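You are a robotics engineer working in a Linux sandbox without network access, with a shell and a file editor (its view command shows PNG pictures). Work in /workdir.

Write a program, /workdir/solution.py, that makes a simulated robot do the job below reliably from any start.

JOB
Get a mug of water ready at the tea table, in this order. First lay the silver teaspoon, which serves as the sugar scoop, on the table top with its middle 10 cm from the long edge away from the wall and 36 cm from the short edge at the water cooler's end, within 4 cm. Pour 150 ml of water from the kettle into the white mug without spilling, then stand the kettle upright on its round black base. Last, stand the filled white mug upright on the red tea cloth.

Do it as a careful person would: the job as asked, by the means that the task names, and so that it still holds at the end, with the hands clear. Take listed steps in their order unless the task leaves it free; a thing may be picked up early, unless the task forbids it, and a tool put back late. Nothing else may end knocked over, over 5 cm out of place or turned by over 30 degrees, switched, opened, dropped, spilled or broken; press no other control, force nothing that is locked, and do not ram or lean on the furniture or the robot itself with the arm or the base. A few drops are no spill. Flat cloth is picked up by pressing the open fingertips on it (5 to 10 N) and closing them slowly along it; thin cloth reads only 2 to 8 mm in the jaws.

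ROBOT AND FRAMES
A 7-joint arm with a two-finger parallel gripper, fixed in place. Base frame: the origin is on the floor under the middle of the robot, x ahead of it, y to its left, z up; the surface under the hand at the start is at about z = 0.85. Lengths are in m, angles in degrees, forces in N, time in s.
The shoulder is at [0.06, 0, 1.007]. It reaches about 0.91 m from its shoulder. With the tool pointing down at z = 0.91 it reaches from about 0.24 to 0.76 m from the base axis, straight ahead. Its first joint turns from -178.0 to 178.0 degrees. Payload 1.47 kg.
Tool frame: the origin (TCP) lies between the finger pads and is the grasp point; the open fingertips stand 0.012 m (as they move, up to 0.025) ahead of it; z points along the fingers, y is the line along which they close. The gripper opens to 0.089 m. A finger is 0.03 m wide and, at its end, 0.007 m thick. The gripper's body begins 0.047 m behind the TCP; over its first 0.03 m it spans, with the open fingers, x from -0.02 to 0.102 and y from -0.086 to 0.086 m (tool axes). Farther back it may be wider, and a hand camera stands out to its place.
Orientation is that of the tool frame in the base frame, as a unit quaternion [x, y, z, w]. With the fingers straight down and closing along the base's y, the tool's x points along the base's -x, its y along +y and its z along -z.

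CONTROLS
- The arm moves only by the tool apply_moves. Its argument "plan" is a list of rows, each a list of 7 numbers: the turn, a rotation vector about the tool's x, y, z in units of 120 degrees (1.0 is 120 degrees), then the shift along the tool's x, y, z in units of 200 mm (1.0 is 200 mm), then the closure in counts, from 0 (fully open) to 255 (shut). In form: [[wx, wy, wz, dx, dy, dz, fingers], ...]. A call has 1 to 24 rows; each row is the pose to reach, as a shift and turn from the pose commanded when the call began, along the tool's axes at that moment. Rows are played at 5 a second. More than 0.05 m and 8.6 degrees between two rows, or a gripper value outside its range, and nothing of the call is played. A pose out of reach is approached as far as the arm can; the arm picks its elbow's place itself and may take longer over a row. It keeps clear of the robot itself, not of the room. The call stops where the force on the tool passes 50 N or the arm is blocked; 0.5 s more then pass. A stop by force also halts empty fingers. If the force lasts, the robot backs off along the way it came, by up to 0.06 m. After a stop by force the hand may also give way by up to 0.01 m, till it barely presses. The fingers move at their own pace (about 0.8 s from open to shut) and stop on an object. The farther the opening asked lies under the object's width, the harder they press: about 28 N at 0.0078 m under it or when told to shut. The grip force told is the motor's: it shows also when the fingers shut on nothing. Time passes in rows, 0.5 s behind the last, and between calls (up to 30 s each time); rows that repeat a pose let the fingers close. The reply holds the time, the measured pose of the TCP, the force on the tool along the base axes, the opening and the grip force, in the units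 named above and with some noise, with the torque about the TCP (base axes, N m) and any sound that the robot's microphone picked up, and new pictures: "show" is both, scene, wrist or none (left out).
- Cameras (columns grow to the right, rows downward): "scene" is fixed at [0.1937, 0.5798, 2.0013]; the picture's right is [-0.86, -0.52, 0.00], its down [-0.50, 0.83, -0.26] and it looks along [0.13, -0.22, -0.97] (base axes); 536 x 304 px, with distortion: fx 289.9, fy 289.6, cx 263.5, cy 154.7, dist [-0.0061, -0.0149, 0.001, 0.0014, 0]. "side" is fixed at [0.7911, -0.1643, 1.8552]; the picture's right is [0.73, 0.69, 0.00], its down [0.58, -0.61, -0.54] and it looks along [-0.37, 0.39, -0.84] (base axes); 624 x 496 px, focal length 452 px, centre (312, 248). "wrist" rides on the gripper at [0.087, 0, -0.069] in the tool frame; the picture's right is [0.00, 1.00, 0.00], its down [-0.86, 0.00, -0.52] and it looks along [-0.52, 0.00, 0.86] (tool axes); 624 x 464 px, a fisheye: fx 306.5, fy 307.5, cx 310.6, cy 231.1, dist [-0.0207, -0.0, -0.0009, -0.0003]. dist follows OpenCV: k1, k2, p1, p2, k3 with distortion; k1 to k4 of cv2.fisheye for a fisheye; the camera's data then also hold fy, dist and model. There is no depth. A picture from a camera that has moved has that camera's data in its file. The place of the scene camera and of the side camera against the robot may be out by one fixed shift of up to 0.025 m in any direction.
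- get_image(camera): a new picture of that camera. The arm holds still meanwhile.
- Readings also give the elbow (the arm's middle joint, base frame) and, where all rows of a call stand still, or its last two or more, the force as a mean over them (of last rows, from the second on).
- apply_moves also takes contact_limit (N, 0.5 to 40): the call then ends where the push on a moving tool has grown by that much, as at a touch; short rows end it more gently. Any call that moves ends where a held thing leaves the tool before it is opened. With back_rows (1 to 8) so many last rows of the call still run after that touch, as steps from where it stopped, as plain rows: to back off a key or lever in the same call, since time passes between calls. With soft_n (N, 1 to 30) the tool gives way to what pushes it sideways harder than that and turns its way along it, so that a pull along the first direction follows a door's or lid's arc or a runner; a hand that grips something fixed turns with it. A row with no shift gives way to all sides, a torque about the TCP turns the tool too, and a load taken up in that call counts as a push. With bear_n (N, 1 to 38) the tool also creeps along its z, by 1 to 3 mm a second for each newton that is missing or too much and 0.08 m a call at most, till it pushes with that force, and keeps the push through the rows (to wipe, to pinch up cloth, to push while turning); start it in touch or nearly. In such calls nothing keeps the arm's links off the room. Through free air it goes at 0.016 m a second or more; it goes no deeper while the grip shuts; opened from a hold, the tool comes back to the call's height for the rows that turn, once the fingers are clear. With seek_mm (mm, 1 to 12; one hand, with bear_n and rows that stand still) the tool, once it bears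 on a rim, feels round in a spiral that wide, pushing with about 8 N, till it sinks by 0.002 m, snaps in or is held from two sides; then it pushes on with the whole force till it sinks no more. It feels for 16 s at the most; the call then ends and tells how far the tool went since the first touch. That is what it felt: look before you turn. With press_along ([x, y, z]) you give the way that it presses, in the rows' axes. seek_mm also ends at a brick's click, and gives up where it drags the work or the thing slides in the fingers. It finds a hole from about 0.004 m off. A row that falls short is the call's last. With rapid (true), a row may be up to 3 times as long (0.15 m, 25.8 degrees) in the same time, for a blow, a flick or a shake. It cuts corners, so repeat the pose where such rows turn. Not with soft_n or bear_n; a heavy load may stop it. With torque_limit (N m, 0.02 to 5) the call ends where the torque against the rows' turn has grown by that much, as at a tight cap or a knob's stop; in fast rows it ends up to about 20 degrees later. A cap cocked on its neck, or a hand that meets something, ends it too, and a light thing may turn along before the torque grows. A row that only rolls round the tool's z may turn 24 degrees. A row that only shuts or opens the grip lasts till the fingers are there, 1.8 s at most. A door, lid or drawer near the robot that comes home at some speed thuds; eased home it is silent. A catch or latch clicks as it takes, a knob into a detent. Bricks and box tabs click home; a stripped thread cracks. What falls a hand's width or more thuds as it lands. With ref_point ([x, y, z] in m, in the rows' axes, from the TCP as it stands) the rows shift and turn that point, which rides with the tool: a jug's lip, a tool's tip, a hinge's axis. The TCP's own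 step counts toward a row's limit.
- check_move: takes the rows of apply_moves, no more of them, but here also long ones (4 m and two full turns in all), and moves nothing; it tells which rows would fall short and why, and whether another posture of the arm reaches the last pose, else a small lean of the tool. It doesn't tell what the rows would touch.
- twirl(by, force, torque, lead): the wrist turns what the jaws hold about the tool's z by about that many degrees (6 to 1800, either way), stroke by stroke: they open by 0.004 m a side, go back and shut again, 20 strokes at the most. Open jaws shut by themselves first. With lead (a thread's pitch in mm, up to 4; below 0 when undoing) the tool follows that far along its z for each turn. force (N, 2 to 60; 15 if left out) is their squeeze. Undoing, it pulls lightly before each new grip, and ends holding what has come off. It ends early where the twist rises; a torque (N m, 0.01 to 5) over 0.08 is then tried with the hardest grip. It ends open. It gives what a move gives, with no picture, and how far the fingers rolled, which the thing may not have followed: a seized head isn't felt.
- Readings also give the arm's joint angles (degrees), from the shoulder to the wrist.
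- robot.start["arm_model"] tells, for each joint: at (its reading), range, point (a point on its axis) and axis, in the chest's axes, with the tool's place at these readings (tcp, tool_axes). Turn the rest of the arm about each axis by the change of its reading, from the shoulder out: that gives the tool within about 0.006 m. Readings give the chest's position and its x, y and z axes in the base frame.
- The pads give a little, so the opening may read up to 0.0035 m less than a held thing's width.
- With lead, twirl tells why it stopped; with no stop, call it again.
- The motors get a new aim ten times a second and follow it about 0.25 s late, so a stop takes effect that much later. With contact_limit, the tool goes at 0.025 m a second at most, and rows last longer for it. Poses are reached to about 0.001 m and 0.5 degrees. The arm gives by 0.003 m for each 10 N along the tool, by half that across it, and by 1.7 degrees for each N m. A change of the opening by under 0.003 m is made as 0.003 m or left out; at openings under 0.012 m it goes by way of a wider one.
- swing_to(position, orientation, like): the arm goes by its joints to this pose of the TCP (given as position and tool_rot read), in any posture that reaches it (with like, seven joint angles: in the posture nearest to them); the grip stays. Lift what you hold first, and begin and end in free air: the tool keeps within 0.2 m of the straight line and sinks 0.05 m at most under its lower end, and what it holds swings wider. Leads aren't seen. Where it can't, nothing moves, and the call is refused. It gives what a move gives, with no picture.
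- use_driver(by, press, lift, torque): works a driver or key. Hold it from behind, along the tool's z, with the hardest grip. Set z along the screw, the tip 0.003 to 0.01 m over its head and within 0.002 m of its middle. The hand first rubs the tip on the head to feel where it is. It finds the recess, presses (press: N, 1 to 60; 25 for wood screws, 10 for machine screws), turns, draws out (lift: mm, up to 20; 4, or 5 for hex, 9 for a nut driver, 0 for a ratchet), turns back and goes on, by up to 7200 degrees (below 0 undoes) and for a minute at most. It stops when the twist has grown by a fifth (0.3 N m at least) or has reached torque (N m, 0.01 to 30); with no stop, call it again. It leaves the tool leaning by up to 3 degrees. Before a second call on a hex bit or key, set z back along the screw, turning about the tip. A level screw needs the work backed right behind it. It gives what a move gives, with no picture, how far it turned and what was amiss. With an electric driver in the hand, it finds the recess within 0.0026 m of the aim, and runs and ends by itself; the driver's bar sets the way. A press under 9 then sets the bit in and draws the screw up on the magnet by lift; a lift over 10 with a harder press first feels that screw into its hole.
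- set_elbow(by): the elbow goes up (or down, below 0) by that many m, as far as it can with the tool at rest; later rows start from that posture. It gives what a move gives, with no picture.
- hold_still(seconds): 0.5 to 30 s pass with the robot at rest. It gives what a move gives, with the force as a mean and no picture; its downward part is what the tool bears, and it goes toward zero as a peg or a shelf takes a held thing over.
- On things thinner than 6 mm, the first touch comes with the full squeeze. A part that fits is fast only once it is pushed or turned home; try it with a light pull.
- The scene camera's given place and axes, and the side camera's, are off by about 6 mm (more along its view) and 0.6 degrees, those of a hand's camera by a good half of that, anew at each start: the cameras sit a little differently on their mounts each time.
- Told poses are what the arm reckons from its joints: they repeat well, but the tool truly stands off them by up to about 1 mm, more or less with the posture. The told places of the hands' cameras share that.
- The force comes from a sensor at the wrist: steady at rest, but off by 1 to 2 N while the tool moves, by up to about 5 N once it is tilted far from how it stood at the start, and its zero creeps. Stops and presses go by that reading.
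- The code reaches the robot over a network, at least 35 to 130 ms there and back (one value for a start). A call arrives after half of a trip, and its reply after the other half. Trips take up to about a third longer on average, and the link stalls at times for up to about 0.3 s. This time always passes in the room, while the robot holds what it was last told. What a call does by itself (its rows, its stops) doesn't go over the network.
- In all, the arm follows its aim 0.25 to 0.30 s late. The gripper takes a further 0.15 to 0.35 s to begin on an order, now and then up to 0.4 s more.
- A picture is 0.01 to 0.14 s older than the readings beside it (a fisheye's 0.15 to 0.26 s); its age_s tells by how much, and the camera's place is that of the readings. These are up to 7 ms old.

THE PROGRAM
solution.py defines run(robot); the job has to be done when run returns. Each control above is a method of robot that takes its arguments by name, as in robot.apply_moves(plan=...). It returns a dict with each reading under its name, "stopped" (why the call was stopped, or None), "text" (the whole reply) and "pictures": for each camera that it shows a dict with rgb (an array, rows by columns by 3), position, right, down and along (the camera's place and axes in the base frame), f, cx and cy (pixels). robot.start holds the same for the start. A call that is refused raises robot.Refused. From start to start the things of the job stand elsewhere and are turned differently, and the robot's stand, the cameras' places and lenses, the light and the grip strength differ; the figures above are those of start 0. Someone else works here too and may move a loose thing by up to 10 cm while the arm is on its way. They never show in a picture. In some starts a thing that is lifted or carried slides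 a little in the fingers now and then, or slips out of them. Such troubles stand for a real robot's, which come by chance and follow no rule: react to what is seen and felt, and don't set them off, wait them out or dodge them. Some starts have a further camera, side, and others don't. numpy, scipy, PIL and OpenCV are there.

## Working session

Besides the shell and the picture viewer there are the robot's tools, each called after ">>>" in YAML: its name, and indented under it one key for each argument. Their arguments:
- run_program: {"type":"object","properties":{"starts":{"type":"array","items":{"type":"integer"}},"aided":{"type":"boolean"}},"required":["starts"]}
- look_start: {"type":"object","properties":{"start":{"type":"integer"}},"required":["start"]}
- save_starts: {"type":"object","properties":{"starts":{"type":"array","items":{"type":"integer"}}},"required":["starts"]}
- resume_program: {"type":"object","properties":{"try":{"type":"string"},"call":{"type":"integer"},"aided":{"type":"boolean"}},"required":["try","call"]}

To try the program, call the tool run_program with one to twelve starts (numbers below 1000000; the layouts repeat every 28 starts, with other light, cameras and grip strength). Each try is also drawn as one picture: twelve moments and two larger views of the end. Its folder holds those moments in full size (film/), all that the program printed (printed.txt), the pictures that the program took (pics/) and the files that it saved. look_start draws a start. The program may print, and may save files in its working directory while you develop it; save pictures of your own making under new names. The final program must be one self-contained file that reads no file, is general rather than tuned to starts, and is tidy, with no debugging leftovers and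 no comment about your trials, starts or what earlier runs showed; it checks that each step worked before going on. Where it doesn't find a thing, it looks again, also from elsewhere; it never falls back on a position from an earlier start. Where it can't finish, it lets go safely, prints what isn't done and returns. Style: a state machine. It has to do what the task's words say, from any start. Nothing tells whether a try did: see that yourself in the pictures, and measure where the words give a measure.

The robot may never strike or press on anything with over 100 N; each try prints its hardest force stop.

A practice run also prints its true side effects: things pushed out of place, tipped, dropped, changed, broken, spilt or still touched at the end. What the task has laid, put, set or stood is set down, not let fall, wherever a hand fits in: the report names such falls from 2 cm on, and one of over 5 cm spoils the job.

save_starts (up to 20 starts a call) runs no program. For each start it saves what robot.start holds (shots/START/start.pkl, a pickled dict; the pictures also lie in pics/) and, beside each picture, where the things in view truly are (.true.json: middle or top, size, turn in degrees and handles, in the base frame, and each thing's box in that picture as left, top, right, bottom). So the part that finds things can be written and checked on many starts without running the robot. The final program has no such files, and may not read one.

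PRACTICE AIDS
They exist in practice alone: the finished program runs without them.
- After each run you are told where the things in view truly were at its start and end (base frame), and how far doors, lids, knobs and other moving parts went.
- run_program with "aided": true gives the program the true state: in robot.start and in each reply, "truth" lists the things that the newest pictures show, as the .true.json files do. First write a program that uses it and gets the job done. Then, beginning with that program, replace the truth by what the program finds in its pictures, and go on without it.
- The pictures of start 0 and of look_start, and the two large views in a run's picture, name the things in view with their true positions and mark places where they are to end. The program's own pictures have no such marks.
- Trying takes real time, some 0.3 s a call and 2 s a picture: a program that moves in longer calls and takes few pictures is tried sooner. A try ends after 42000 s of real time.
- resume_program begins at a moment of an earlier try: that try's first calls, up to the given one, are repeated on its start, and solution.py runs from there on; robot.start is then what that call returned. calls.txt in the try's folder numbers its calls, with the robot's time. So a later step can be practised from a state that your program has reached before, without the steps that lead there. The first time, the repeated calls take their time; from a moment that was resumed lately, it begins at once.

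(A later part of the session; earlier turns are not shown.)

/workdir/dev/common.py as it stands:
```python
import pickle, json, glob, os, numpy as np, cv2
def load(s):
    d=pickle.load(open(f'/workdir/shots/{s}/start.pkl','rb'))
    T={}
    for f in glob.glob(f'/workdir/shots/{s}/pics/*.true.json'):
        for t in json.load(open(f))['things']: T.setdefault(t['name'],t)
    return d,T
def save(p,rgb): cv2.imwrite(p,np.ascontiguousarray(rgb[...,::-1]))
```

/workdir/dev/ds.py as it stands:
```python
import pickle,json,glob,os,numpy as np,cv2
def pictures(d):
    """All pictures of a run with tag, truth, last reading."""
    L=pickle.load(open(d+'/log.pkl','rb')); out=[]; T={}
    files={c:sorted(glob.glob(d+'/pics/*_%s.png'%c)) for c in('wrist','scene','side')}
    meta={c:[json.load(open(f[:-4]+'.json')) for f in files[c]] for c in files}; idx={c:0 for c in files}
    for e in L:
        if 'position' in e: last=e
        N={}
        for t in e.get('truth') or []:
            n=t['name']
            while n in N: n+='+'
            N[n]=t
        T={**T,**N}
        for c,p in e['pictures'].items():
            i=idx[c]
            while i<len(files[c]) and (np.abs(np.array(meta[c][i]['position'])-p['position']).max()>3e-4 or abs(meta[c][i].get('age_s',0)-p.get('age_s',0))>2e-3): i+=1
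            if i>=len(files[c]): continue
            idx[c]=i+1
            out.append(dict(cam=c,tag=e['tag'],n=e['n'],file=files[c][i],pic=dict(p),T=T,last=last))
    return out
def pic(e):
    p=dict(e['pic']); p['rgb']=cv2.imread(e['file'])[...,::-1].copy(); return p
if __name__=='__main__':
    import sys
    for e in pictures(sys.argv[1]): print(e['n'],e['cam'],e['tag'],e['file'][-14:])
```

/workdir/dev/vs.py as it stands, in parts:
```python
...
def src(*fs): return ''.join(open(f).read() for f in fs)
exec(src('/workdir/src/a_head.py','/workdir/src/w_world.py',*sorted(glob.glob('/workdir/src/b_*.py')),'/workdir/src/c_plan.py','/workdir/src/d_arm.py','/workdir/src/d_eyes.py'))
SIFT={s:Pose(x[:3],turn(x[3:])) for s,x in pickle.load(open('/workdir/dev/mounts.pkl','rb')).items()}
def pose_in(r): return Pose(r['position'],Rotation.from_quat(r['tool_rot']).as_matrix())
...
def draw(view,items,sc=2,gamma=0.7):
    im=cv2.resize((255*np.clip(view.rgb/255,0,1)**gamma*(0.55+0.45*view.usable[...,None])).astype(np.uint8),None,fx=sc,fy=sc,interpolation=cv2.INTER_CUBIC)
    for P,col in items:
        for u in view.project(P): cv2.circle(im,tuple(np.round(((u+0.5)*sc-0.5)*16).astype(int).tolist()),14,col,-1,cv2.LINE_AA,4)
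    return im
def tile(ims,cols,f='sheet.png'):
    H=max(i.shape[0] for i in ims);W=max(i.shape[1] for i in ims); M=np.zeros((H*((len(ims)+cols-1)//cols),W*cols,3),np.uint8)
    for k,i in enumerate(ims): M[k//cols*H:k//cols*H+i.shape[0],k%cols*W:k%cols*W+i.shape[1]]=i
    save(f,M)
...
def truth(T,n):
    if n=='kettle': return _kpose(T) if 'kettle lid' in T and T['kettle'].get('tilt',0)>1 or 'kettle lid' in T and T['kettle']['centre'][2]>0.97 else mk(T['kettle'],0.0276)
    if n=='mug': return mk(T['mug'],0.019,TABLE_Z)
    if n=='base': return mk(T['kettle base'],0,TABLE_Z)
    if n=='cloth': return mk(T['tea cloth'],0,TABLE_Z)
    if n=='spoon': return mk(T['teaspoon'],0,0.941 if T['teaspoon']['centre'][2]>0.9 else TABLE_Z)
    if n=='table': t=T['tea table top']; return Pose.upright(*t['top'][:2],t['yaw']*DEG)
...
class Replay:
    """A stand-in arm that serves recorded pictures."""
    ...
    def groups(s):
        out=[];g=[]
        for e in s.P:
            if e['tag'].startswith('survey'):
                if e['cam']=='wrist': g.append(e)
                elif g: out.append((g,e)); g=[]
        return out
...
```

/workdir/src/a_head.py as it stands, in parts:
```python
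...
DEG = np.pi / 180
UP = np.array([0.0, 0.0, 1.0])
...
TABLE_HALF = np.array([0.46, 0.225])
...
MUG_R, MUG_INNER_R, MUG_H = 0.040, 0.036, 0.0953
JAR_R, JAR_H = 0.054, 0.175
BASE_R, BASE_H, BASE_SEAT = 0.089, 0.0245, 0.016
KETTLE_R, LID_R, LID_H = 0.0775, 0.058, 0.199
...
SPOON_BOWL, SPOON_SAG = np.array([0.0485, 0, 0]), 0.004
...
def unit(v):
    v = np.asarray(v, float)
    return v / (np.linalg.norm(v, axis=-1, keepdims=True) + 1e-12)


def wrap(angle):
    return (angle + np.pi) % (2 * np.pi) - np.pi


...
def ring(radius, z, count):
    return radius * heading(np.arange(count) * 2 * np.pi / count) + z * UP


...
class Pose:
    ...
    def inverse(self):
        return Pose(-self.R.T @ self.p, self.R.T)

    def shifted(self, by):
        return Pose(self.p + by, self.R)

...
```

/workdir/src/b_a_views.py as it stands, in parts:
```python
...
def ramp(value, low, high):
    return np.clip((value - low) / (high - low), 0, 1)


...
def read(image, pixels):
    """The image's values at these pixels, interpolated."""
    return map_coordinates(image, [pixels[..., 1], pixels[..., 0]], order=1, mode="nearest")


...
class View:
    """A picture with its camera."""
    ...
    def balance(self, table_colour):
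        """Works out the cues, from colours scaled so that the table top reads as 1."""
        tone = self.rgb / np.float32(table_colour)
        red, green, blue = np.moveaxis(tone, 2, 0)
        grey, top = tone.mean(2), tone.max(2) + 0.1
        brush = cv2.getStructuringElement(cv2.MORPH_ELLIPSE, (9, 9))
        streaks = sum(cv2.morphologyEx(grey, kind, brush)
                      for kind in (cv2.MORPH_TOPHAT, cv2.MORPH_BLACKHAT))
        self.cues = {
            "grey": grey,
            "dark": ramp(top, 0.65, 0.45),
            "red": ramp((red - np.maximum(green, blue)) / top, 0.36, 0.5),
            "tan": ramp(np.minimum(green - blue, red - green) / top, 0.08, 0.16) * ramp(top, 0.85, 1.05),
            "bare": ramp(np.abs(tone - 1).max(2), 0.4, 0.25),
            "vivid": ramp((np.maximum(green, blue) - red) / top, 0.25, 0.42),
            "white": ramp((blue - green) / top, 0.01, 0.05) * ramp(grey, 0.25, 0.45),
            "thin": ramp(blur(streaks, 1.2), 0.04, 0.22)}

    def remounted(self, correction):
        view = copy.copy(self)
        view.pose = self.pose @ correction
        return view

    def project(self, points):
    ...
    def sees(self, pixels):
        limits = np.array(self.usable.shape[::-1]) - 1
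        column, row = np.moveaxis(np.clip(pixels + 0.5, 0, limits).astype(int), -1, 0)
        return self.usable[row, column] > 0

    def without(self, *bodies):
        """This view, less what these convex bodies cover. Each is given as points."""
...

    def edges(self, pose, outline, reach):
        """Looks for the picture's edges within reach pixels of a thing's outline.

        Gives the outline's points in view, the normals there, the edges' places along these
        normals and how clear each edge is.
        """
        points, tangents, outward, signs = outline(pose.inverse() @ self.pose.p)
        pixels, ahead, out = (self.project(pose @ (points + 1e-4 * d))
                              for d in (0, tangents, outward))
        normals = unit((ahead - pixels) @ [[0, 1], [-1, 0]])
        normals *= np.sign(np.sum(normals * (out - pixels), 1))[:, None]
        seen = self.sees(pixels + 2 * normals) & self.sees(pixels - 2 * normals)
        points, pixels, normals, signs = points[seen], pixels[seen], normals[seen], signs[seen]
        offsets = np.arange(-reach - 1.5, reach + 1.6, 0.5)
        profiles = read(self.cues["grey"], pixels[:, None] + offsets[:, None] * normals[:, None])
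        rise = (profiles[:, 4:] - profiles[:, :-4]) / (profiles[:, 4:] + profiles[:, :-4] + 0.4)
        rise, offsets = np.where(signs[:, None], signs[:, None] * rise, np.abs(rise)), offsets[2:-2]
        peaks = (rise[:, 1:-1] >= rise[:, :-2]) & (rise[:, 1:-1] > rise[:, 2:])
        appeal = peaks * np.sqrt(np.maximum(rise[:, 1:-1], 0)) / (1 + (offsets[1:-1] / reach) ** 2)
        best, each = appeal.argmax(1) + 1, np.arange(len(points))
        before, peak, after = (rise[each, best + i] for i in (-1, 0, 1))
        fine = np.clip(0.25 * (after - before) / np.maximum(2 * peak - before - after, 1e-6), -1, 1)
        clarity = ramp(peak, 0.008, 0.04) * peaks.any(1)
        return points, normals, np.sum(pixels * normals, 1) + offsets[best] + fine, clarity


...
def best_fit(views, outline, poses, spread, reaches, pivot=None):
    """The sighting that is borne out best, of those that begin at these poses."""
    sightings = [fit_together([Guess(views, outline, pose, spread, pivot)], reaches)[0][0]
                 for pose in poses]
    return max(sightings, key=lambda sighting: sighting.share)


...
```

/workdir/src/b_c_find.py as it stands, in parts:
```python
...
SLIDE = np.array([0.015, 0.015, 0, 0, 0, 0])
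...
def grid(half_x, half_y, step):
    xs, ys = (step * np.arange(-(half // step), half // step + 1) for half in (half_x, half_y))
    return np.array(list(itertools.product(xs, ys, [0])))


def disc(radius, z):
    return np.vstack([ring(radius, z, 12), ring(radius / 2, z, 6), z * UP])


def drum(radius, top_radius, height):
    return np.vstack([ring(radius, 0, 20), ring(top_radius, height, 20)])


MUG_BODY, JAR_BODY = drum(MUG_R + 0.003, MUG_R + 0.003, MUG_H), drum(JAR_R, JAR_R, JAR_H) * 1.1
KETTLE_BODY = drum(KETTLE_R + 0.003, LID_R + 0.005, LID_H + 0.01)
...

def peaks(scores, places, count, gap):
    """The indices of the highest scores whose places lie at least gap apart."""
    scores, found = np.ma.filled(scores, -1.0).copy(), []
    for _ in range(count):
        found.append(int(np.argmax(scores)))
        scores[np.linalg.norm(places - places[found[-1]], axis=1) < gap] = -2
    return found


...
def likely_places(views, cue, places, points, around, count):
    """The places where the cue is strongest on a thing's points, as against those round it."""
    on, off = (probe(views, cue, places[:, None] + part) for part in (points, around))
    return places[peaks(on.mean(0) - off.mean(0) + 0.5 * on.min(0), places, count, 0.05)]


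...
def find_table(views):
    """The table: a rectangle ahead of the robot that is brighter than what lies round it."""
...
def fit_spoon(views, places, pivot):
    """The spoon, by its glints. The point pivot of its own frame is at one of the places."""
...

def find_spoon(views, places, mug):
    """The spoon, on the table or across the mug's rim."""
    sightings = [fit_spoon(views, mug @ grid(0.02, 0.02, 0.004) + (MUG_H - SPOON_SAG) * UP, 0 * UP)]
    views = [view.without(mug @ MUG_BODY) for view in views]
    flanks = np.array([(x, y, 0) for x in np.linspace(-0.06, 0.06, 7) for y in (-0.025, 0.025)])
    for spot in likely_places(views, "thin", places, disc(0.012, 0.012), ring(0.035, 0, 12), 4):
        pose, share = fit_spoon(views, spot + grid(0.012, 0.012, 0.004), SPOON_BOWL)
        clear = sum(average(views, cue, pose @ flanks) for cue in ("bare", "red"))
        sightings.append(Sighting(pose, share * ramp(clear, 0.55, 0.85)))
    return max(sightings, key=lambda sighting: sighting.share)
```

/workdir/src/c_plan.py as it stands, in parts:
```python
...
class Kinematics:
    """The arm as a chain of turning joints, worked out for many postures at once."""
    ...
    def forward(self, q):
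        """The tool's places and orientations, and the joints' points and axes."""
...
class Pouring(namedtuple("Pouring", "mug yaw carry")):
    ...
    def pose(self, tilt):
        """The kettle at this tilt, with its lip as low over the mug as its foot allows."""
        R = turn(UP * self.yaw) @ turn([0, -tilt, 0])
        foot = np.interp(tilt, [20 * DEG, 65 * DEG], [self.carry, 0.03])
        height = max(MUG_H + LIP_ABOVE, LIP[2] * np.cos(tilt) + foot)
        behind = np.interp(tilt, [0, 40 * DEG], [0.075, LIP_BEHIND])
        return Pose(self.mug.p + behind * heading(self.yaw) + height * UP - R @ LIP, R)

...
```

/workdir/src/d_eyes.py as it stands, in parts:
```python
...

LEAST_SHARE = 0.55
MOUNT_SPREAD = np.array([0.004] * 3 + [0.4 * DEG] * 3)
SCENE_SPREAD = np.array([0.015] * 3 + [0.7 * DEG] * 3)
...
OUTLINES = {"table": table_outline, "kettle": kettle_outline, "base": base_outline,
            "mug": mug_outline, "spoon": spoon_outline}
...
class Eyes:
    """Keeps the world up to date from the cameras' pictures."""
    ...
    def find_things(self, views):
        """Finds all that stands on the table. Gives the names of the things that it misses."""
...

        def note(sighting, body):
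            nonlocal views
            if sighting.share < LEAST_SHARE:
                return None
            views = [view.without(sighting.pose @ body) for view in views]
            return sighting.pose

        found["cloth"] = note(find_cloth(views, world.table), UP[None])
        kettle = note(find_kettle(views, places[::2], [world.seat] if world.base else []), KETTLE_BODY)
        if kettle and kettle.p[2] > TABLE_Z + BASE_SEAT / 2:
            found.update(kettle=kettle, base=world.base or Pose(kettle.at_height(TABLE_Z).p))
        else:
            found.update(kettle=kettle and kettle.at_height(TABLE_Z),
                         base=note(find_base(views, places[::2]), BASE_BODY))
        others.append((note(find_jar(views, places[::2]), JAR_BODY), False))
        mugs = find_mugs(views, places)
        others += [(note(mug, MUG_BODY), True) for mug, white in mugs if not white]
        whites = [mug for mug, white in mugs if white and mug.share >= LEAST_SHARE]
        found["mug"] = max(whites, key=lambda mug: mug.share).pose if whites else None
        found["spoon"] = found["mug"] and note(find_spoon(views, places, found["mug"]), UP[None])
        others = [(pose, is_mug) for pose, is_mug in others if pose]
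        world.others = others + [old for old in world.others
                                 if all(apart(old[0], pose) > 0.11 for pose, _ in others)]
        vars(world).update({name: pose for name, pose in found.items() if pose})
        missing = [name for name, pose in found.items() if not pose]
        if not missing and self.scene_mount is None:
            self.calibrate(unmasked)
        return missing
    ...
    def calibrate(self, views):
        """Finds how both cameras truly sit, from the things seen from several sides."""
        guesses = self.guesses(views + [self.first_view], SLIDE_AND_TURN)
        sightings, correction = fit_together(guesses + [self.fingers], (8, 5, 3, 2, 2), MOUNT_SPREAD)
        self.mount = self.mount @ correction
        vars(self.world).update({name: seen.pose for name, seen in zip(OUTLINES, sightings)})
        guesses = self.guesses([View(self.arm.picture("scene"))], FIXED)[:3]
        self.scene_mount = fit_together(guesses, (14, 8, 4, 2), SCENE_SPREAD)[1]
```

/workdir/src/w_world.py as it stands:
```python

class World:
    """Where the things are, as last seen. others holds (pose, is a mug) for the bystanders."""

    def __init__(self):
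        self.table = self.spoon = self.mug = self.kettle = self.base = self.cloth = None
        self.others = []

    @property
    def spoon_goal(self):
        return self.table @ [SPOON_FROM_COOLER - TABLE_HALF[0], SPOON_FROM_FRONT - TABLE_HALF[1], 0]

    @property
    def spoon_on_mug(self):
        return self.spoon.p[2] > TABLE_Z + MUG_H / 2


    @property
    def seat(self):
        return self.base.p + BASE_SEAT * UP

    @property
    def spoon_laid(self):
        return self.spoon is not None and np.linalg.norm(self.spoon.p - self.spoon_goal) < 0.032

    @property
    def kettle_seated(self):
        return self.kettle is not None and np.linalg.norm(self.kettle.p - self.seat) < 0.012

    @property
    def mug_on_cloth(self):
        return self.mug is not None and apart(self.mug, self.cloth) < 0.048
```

```bash
cd /workdir; python3 - <<'E'
s=open('src/b_c_find.py').read()
a=s.index("def find_spoon")
s=s[:a]+'''def find_spoon(views, places, table, mug):
    """The spoon, across the mug's rim or on the table."""
    sightings = [fit_spoon(views, mug @ grid(0.02, 0.02, 0.004) + (MUG_H - SPOON_SAG) * UP, 0 * UP)]
    top = table @ grid(*(TABLE_HALF - 0.014), 0.021)
    views = [view.within(top).without(*(mug @ body for body in MUG_BODIES)) for view in views]
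    for spot in likely_places(views, "thin", places, disc(0.012, 0.012), ring(0.035, 0, 12), 3):
        sightings.append(fit_spoon(views, spot + grid(0.012, 0.012, 0.004), SPOON_BOWL))
    return max(sightings, key=lambda sighting: sighting.share)
'''
a=s.index("MUG_BODY, JAR_BODY"); b=s.index("def peaks")
s=s[:a]+'''def block(x0, x1, half_y, z0, z1):
    return np.array(list(itertools.product((x0, x1), (-half_y, half_y), (z0, z1))))


MUG_BODIES = [drum(MUG_R + 0.003, MUG_R + 0.003, MUG_H), block(0.03, 0.082, 0.011, 0.02, 0.09)]
KETTLE_BODIES = [drum(KETTLE_R + 0.003, LID_R + 0.005, LID_H + 0.01),
                 block(0.105, 0.137, 0.015, 0.035, 0.185), block(0.05, 0.12, 0.015, 0.165, 0.195)]
BASE_BODIES = [drum(BASE_R + 0.004, BASE_R + 0.004, BASE_H)]
JAR_BODIES = [drum(JAR_R + 0.008, JAR_R + 0.008, JAR_H)]


'''+s[b:]
open('src/b_c_find.py','w').write(s)
s=open('src/b_a_views.py').read()
s=s.replace('''            "bare": ramp(np.abs(tone - 1).max(2), 0.4, 0.25),
''','')
s=s.replace('''    def edges(self''','''    def within(self, body):
        view = copy.copy(self)
        view.usable = self.usable - self.without(body).usable
        return view

    def edges(self''')
open('src/b_a_views.py','w').write(s)
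s=open('src/d_eyes.py').read()
s=s.replace("def note(sighting, body):","def note(sighting, bodies=()):").replace("view.without(sighting.pose @ body)","view.without(*(sighting.pose @ body for body in bodies))").replace(", UP[None])",")").replace("_BODY)","_BODIES)")
s=s.replace('find_spoon(views, places, found["mug"])','find_spoon(views, places, world.table, found["mug"])').replace("world.kettle @ KETTLE_BODIES)","world.kettle @ KETTLE_BODIES[0])")
s=s.replace("views + [self.first_view], SLIDE","views + [self.first_view] * USE1, SLIDE").replace("LEAST_SHARE = 0.55","LEAST_SHARE = 0.55\nUSE1=0")
open('src/d_eyes.py','w').write(s)
E
cd dev; cat > f3.py <<'E'
from vs import *
import vs
np.set_printoptions(precision=1,suppress=True,linewidth=200)
vs.USE1=int(sys.argv[2]); E={}
old=vs.find_spoon
def fs(*a):
    r=old(*a); E.setdefault('sq',[]).append([r.share*100]); return r
vs.find_spoon=fs
for d in sorted(glob.glob('../data/013_start*')):
    s=int(d.split('start')[1]); arm=Replay(d); w=World(); t0=time.time(); eyes=Eyes(arm,w); eyes.find_table([])
    for gi,(g,sc) in enumerate(arm.groups()[:int(sys.argv[1])]):
        V=arm.views(eyes,g); arm.scene=sc; T=g[-1]['T']
        if gi==0: eyes.find_table(V)
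        miss=eyes.find_things(V)
        if miss or len(w.others)!=3: print(s,gi,miss,len(w.others))
        for n in ('table','kettle','base','mug','spoon','cloth'):
            p,t=getattr(w,n),truth(T,n); E.setdefault(n,[]).append(np.r_[(p.p-t.p)*1000,wrap(p.yaw-t.yaw)/DEG])
for n,a in E.items(): print(n,'mean',np.mean(a,0),'std',np.std(a,0),'max',np.abs(a).max(0),'min',np.abs(a).min(0))
E
(timeout 550 python3 f3.py 2 0 > o0.txt &); timeout 550 python3 f3.py 2 1; sleep 3; cat o0.txt
```

```text
sq mean [86.4] std [4.9] max [94.1] min [77.6]
table mean [ 0.  -1.5  0.  -0.1] std [1.5 1.6 0.  0.1] max [3.2 3.5 0.  0.2] min [0.  0.4 0.  0. ]
kettle mean [ 0.6 -0.3  0.  -0.3] std [1.5 1.7 0.  0.5] max [3.6 3.7 0.  1.6] min [0.1 0.1 0.  0.1]
base mean [ 1.2 -1.   0.  32. ] std [ 1.5  1.4  0.  92. ] max [  4.1   4.    0.  157. ] min [ 0.1  0.1  0.  34. ]
mug mean [-1.2 -1.5  0.  -0.7] std [1.  1.2 0.  2.7] max [4.1 4.  0.  5. ] min [0.1 0.1 0.  0. ]
spoon mean [ 0.3 -0.1  0.2 -0.1] std [1.1 1.2 0.1 0.7] max [2.8 2.4 0.3 1.9] min [0. 0. 0. 0.]
cloth mean [  2.6  -0.1   0.  -45.1] std [2.3 2.2 0.  0.1] max [ 7.5  5.4  0.  45.3] min [ 0.   0.1  0.  44.8]
sq mean [86.4] std [4.6] max [94.1] min [77.6]
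table mean [-0.   0.3  0.   0. ] std [1.5 1.6 0.  0.1] max [2.7 3.1 0.  0.2] min [0.1 0.1 0.  0. ]
kettle mean [ 0.4  0.7  0.  -0.3] std [1.5 1.6 0.  0.5] max [4.  3.8 0.  1.3] min [0. 0. 0. 0.]
base mean [ 0.9  0.6  0.  32. ] std [ 1.5  1.3  0.  92. ] max [  4.4   2.8   0.  157. ] min [ 0.  0.  0. 34.]
mug mean [-1.1 -0.4  0.  -0.7] std [1.  1.3 0.  2.7] max [3.4 2.9 0.  5. ] min [0.1 0.  0.  0. ]
spoon mean [ 0.4  1.1  0.2 -0.1] std [1.2 1.4 0.1 0.7] max [3.3 3.3 0.3 1.8] min [0.1 0.2 0.  0. ]
cloth mean [  3.    0.8   0.  -45. ] std [2.4 2.2 0.  0.1] max [ 7.5  5.4  0.  45.3] min [ 0.   0.1  0.  44.8]
```

```bash
cd /workdir; sed -i 's/views + \[self.first_view\] \* USE1, SLIDE/views, SLIDE/; /^USE1=0/d' src/d_eyes.py; cd dev; cat > f6.py <<'E'
from vs import *
ims=[]
def arm_bodies(kin,q,tool):
    joints=kin.forward(q[None])[2][0]; ball=0.075*np.vstack([np.eye(3),-np.eye(3),unit(list(itertools.product((-1,1),repeat=3)))])
    chain=[joints[0],joints[3],joints[4],joints[5],tool@[0,0,-0.2],tool@[0.03,0,-0.05]]
    return [np.vstack([a+ball,b+ball]) for a,b in zip(chain,chain[1:])]
for d in sorted(glob.glob('../data/013_start*')):
    s=int(d.split('start')[1]); arm=Replay(d); w=World(); eyes=Eyes(arm,w); eyes.find_table([]); kin=Kinematics(arm.start)
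    g,sc=arm.groups()[0]; V=arm.views(eyes,g); arm.scene=sc; eyes.find_table(V); eyes.find_things(V)
    out=[str(np.round(eyes.scene_mount.p*1000))]
    for e in arm.P:
        if e['cam']=='scene' and (e['tag'] in('pour:mug','seat_kettle:base') or e is sc):
            v=View(pic(e)).remounted(eyes.scene_mount); k=truth(e['T'],'kettle')
            v=v.without(*arm_bodies(kin,np.radians(e['last']['joint angles']),pose_in(e['last'])),*[k@b for b in KETTLE_BODIES]); it=[]
            for n in ('mug','base'):
                if e['tag'].endswith(n) or e is sc:
                    p=getattr(w,n); r=best_fit([v],OUTLINES[n],[p],SLIDE,(4,2)); pts=p@OUTLINES[n](p.inverse()@v.pose.p)[0]
                    r2=best_fit([v],OUTLINES[n],[p.shifted([-.07,.07,0]) if n=='mug' else p.shifted([.04,-.04,0])],SLIDE,(4,2))
                    out.append('%s:%s vis%.2f %s q%.2f (off q%.2f)'%(e['tag'][:4],n,v.sees(v.project(pts)).mean(),np.round((r.pose.p-p.p)[:2]*1000),r.share,r2.share)); it.append((pts,(255,0,0)))
            if e['tag']=='pour:mug' and len(ims)<9: ims.append(draw(v,it,1))
    print(s,*out,sep=' | ')
tile(ims,3)
E
python3 f6.py | sed 's/  */ /g'
```

```text
57 | [ -9. -11. -0.] | surv:mug vis1.00 [1. 0.] q0.81 (off q0.06) | surv:base vis1.00 [0. 1.] q0.98 (off q0.33) | pour:mug vis1.00 [ 0. -0.] q0.86 (off q0.08) | seat:base vis1.00 [0. 1.] q1.00 (off q0.25)
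58 | [-6. 5. 1.] | surv:mug vis1.00 [ 1. -1.] q0.78 (off q0.31) | surv:base vis1.00 [ 0. -0.] q1.00 (off q0.33) | pour:mug vis1.00 [-1. -0.] q0.86 (off q0.30) | seat:base vis1.00 [ 0. -0.] q1.00 (off q0.47)
63 | [-10. 11. -6.] | surv:mug vis1.00 [-1. 1.] q0.77 (off q0.06) | surv:base vis0.90 [0. 0.] q0.98 (off q0.41) | pour:mug vis1.00 [-0. 2.] q0.83 (off q0.27) | seat:base vis1.00 [0. 1.] q1.00 (off q0.40)
65 | [-20. 6. 6.] | surv:mug vis1.00 [ 0. -2.] q0.58 (off q0.08) | surv:base vis1.00 [-0. 0.] q0.94 (off q0.40) | pour:mug vis1.00 [ 1. -1.] q0.86 (off q0.05) | seat:base vis1.00 [-0. 0.] q0.94 (off q0.35)
66 | [ 9. 2. -5.] | surv:mug vis1.00 [-2. -1.] q0.70 (off q0.05) | surv:base vis0.75 [1. 1.] q0.80 (off q0.19) | pour:mug vis1.00 [-1. -1.] q0.80 (off q0.00) | seat:base vis1.00 [1. 1.] q0.85 (off q0.29)
68 | [ 4. -6. -0.] | surv:mug vis1.00 [ 2. -1.] q0.66 (off q0.03) | surv:base vis1.00 [0. 2.] q0.89 (off q0.39) | pour:mug vis1.00 [-3. -0.] q0.70 (off q0.03) | seat:base vis1.00 [0. 1.] q0.90 (off q0.40)
69 | [-4. 9. 0.] | surv:mug vis1.00 [1. 0.] q0.72 (off q0.11) | surv:base vis1.00 [0. 1.] q1.00 (off q0.35) | pour:mug vis1.00 [3. 0.] q0.77 (off q0.11) | seat:base vis1.00 [0. 1.] q1.00 (off q0.27)
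71 | [ 6. -12. 17.] | surv:mug vis1.00 [-1. -0.] q0.73 (off q0.17) | surv:base vis0.73 [-1. 1.] q0.94 (off q0.44)
72 | [-13. 2. -12.] | surv:mug vis1.00 [-0. -0.] q0.80 (off q0.20) | surv:base vis1.00 [-0. 0.] q0.98 (off q0.40) | pour:mug vis1.00 [ 2. -1.] q0.89 (off q0.22) | seat:base vis1.00 [0. 0.] q1.00 (off q0.48)
74 | [ 1. -16. -1.] | surv:mug vis1.00 [ 1. -0.] q0.81 (off q0.12) | surv:base vis1.00 [ 0. -0.] q0.98 (off q0.31) | pour:mug vis1.00 [-0. 0.] q0.91 (off q0.40) | seat:base vis1.00 [0. 0.] q1.00 (off q0.31)
76 | [ -4. -12. 3.] | surv:mug vis1.00 [ 1. -0.] q0.73 (off q0.22) | surv:base vis1.00 [0. 1.] q1.00 (off q0.29) | pour:mug vis1.00 [2. 0.] q0.73 (off q0.27)
82 | [17. -2. 11.] | surv:mug vis1.00 [1. 0.] q0.70 (off q0.22) | surv:base vis0.90 [0. 1.] q0.95 (off q0.38)
```

View /workdir/dev/sheet.png

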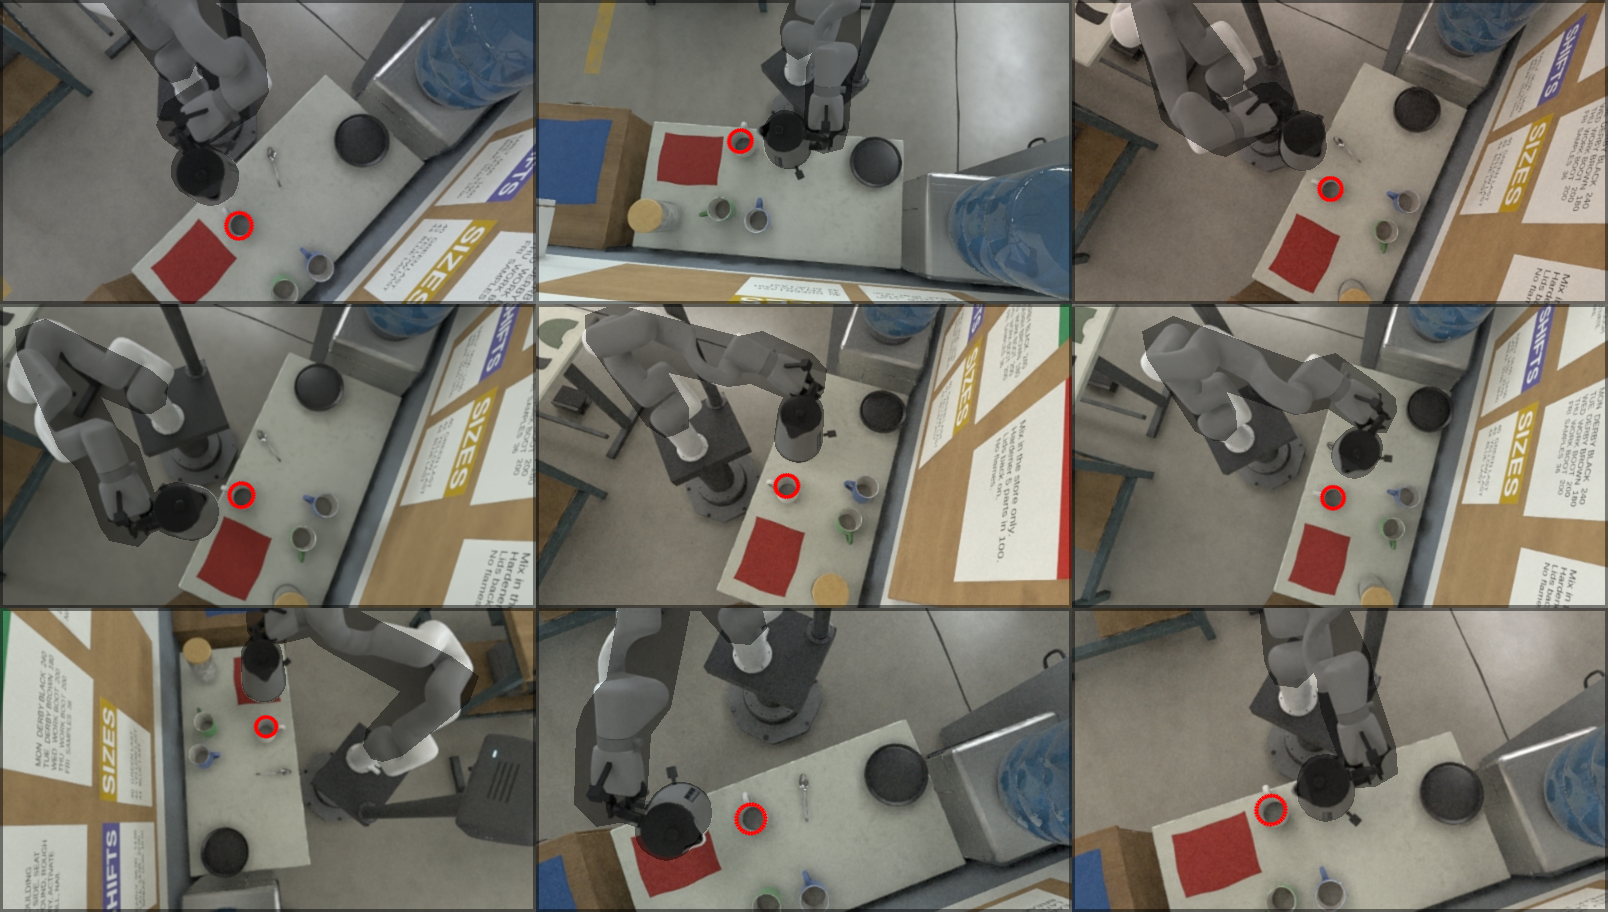

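```bash
cd /workdir; ls; ls src dev data; wc -l src/*.py; cat build.sh
```

```text
__pycache__
build.sh
data
dev
pics
runs
shots
solution.py
src
start0
data:
013_start57
013_start58
013_start63
013_start65
013_start66
013_start68
013_start69
013_start71
013_start72
013_start74
013_start76
013_start82
014_start57
014_start58
014_start63
014_start65
014_start66
014_start68
014_start71
014_start72
014_start74
014_start76

dev:
calib.py
cam.py
common.py
dry.py
ds.py
e1.py
e2.py
e3.py
e4.py
e5.py
f1.py
f2.py
f3.py
f4.py
f5.py
f6.py
fm.py
fm2.py
fm3.py
g1.py
g2.py
ih.py
jl.py
km.out
km.py
km_k.out
lib0.py
list.py
m_scene.png
m_side.png
m_wrist.png
mont.py
mounts.pkl
mounts.py
mounts2.pkl
n1.py
o0.txt
room.py
s1.py
s2.py
s3.py
s4.py
s5.py
s6.py
s7.py
sheet.png
sheet.py
spy.py
t2.py
t3.py
t4.py
t5.py
tdbg.py
tp.py
truth_eyes.py
ts.py
ts2.py
v1.py
vs.py
x0.npy

src:
a_head.py
b_a_views.py
b_b_shapes.py
b_c_find.py
c_plan.py
d_arm.py
d_eyes.py
e_job.py
w_world.py
  158 src/a_head.py
  195 src/b_a_views.py
   80 src/b_b_shapes.py
  149 src/b_c_find.py
  437 src/c_plan.py
   93 src/d_arm.py
  103 src/d_eyes.py
  281 src/e_job.py
   32 src/w_world.py
 1528 total
#!/bin/bash
# build.sh final | dev [extra files]
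cd /workdir/src
mode=$1; shift
case $mode in
 final) cat a_head.py w_world.py b_*.py c_plan.py d_arm.py d_eyes.py e_job.py > ../solution.py;;
 dev) cat a_head.py w_world.py b_*.py c_plan.py d_arm.py d_eyes.py e_job.py ../dev/spy.py "${@/#/../dev/}" > ../solution.py;;
 truth) cat a_head.py w_world.py c_plan.py d_arm.py e_job.py ../dev/truth_eyes.py ../dev/spy.py "${@/#/../dev/}" > ../solution.py;;
esac
python3 -m py_compile ../solution.py && wc -l ../solution.py
```

```bash
cd /workdir; cat src/a_head.py src/w_world.py
```

```text
"""Get a mug of water ready at the tea table.

A state machine lays the teaspoon down, pours 150 ml from the kettle into the white mug, stands
the kettle on its base and stands the mug on the tea cloth.

Things are found by fitting their outlines in the hand camera's pictures. Moves are chosen from
candidates that are checked for reach and for clearance. The kettle is too heavy for a plain pinch
of its handle, so it is taken from the side, with one finger through the loop. The water is
metered by weight.

Units are m, rad, N and s. Points are in the robot's base frame unless said otherwise.
"""
import copy
import itertools
from collections import Counter, namedtuple
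from enum import Enum, auto

import cv2
import numpy as np
from scipy.interpolate import PchipInterpolator
from scipy.ndimage import map_coordinates
from scipy.spatial.transform import Rotation, Slerp

DEG = np.pi / 180
UP = np.array([0.0, 0.0, 1.0])

# The job.
SPOON_FROM_FRONT, SPOON_FROM_COOLER = 0.10, 0.36
WATER_ML = 150.0
ML_PER_N = 1000 / 9.81

# The furniture, in the table's frame: x away from the cooler, y toward the wall.
TABLE_Z = 0.85
TABLE_HALF = np.array([0.46, 0.225])
WALL_Y, BOARD_Y, BOARD_Z = 0.244, 0.230, 0.27
COOLER_X, COOLER_Y = -0.50, -0.10

# The things, each in its own frame: the origin under its middle, x toward its handle or bowl.
MUG_R, MUG_INNER_R, MUG_H = 0.040, 0.036, 0.0953
JAR_R, JAR_H = 0.054, 0.175
BASE_R, BASE_H, BASE_SEAT = 0.089, 0.0245, 0.016
KETTLE_R, LID_R, LID_H = 0.0775, 0.058, 0.199
HANDLE_R, COLLAR_R, COLLAR_AT = 0.011, 0.0105, np.array([0.0574, 0, 0.179])
HANDLE_KNOTS = np.array([(x, 0, z) for x, z in (
    (0.066, 0.1792), (0.092, 0.1816), (0.1022, 0.179), (0.1133, 0.170), (0.118, 0.157),
    (0.1206, 0.121), (0.123, 0.077), (0.1173, 0.057), (0.1057, 0.0476), (0.089, 0.043))])
LIP = np.array([-0.082, 0.0, 0.196])
SPOON_BOWL, SPOON_SAG = np.array([0.0485, 0, 0]), 0.004
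CLOTH_AREA = 0.038

# The hand, in the tool's frame.
FULL_OPENING = 0.089
CAMERA_AT = np.array([0.087, 0.0, -0.069])
CAMERA_TILT = 31.1 * DEG


class Setback(Exception):
    """A step did not work out."""


# ---------------------------------------------------------------------------------------------
# Geometry
# ---------------------------------------------------------------------------------------------

def unit(v):
    v = np.asarray(v, float)
    return v / (np.linalg.norm(v, axis=-1, keepdims=True) + 1e-12)


def wrap(angle):
    return (angle + np.pi) % (2 * np.pi) - np.pi


def heading(angle):
    """Level unit vectors at these azimuths."""
    return np.stack([np.cos(angle), np.sin(angle), np.zeros_like(angle)], -1)


def ring(radius, z, count):
    return radius * heading(np.arange(count) * 2 * np.pi / count) + z * UP


def turn(vector):
    return Rotation.from_rotvec(vector).as_matrix()


def turn_of(matrix):
    return Rotation.from_matrix(matrix).as_rotvec()


def axes(z, x):
    """The orientation with this z axis and its x axis as near to x as can be."""
    z = unit(z)
    x = unit(np.asarray(x, float) - np.dot(x, z) * z)
    return np.column_stack([x, np.cross(z, x), z])


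class Pose:
    """A place p and an orientation R. With @ it acts on another pose or on points."""

    def __init__(self, p=(0, 0, 0), R=None):
        self.p = np.array(p, float)
        self.R = np.eye(3) if R is None else np.array(R, float)

    @classmethod
    def upright(cls, x, y, yaw=0.0, z=TABLE_Z):
        return cls([x, y, z], turn(UP * yaw))

    def __matmul__(self, other):
        if isinstance(other, Pose):
            return Pose(self.p + self.R @ other.p, self.R @ other.R)
        return np.asarray(other, float) @ self.R.T + self.p

    def inverse(self):
        return Pose(-self.R.T @ self.p, self.R.T)

    def shifted(self, by):
        return Pose(self.p + by, self.R)

    def backed(self, by):
        return self.shifted(-by * self.R[:, 2])

    def at_height(self, z):
        return Pose([self.p[0], self.p[1], z], self.R)

    @property
    def yaw(self):
        return np.arctan2(self.R[1, 0], self.R[0, 0])

    @property
    def tilt(self):
        return np.arccos(np.clip(self.R[2, 2], -1, 1))


def apart(a, b):
    """The level distance between two poses."""
    return np.linalg.norm(a.p[:2] - b.p[:2])


def fingertip(opening):
    """How far the fingertips stand ahead of the TCP."""
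    return 0.025 - 0.013 * (opening / FULL_OPENING) ** 2


def twist(a, b):
    """The turn about the vertical from pose a to pose b."""
    q = Rotation.from_matrix(b.R @ a.R.T).as_quat()
    return wrap(2 * np.arctan2(q[2], q[3]))


def between(a, b, steps, spin=None):
    """Poses on the straight way from a to b, without a, turning by spin about the vertical."""
    spin = twist(a, b) if spin is None else spin
    part = np.arange(1, steps + 1)[:, None] / steps
    rest = turn_of(turn(-UP * spin) @ b.R @ a.R.T)
    turns = turn(part * spin * UP) @ turn(part * rest) @ a.R
    return [Pose(p, R) for p, R in zip(a.p + part * (b.p - a.p), turns)]


class World:
    """Where the things are, as last seen. others holds (pose, is a mug) for the bystanders."""

    def __init__(self):
        self.table = self.spoon = self.mug = self.kettle = self.base = self.cloth = None
        self.others = []

    @property
    def spoon_goal(self):
        return self.table @ [SPOON_FROM_COOLER - TABLE_HALF[0], SPOON_FROM_FRONT - TABLE_HALF[1], 0]

    @property
    def spoon_on_mug(self):
        return self.spoon.p[2] > TABLE_Z + MUG_H / 2


    @property
    def seat(self):
        return self.base.p + BASE_SEAT * UP

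    @property
    def spoon_laid(self):
        return self.spoon is not None and np.linalg.norm(self.spoon.p - self.spoon_goal) < 0.032

    @property
    def kettle_seated(self):
        return self.kettle is not None and np.linalg.norm(self.kettle.p - self.seat) < 0.012

    @property
    def mug_on_cloth(self):
        return self.mug is not None and apart(self.mug, self.cloth) < 0.048
```

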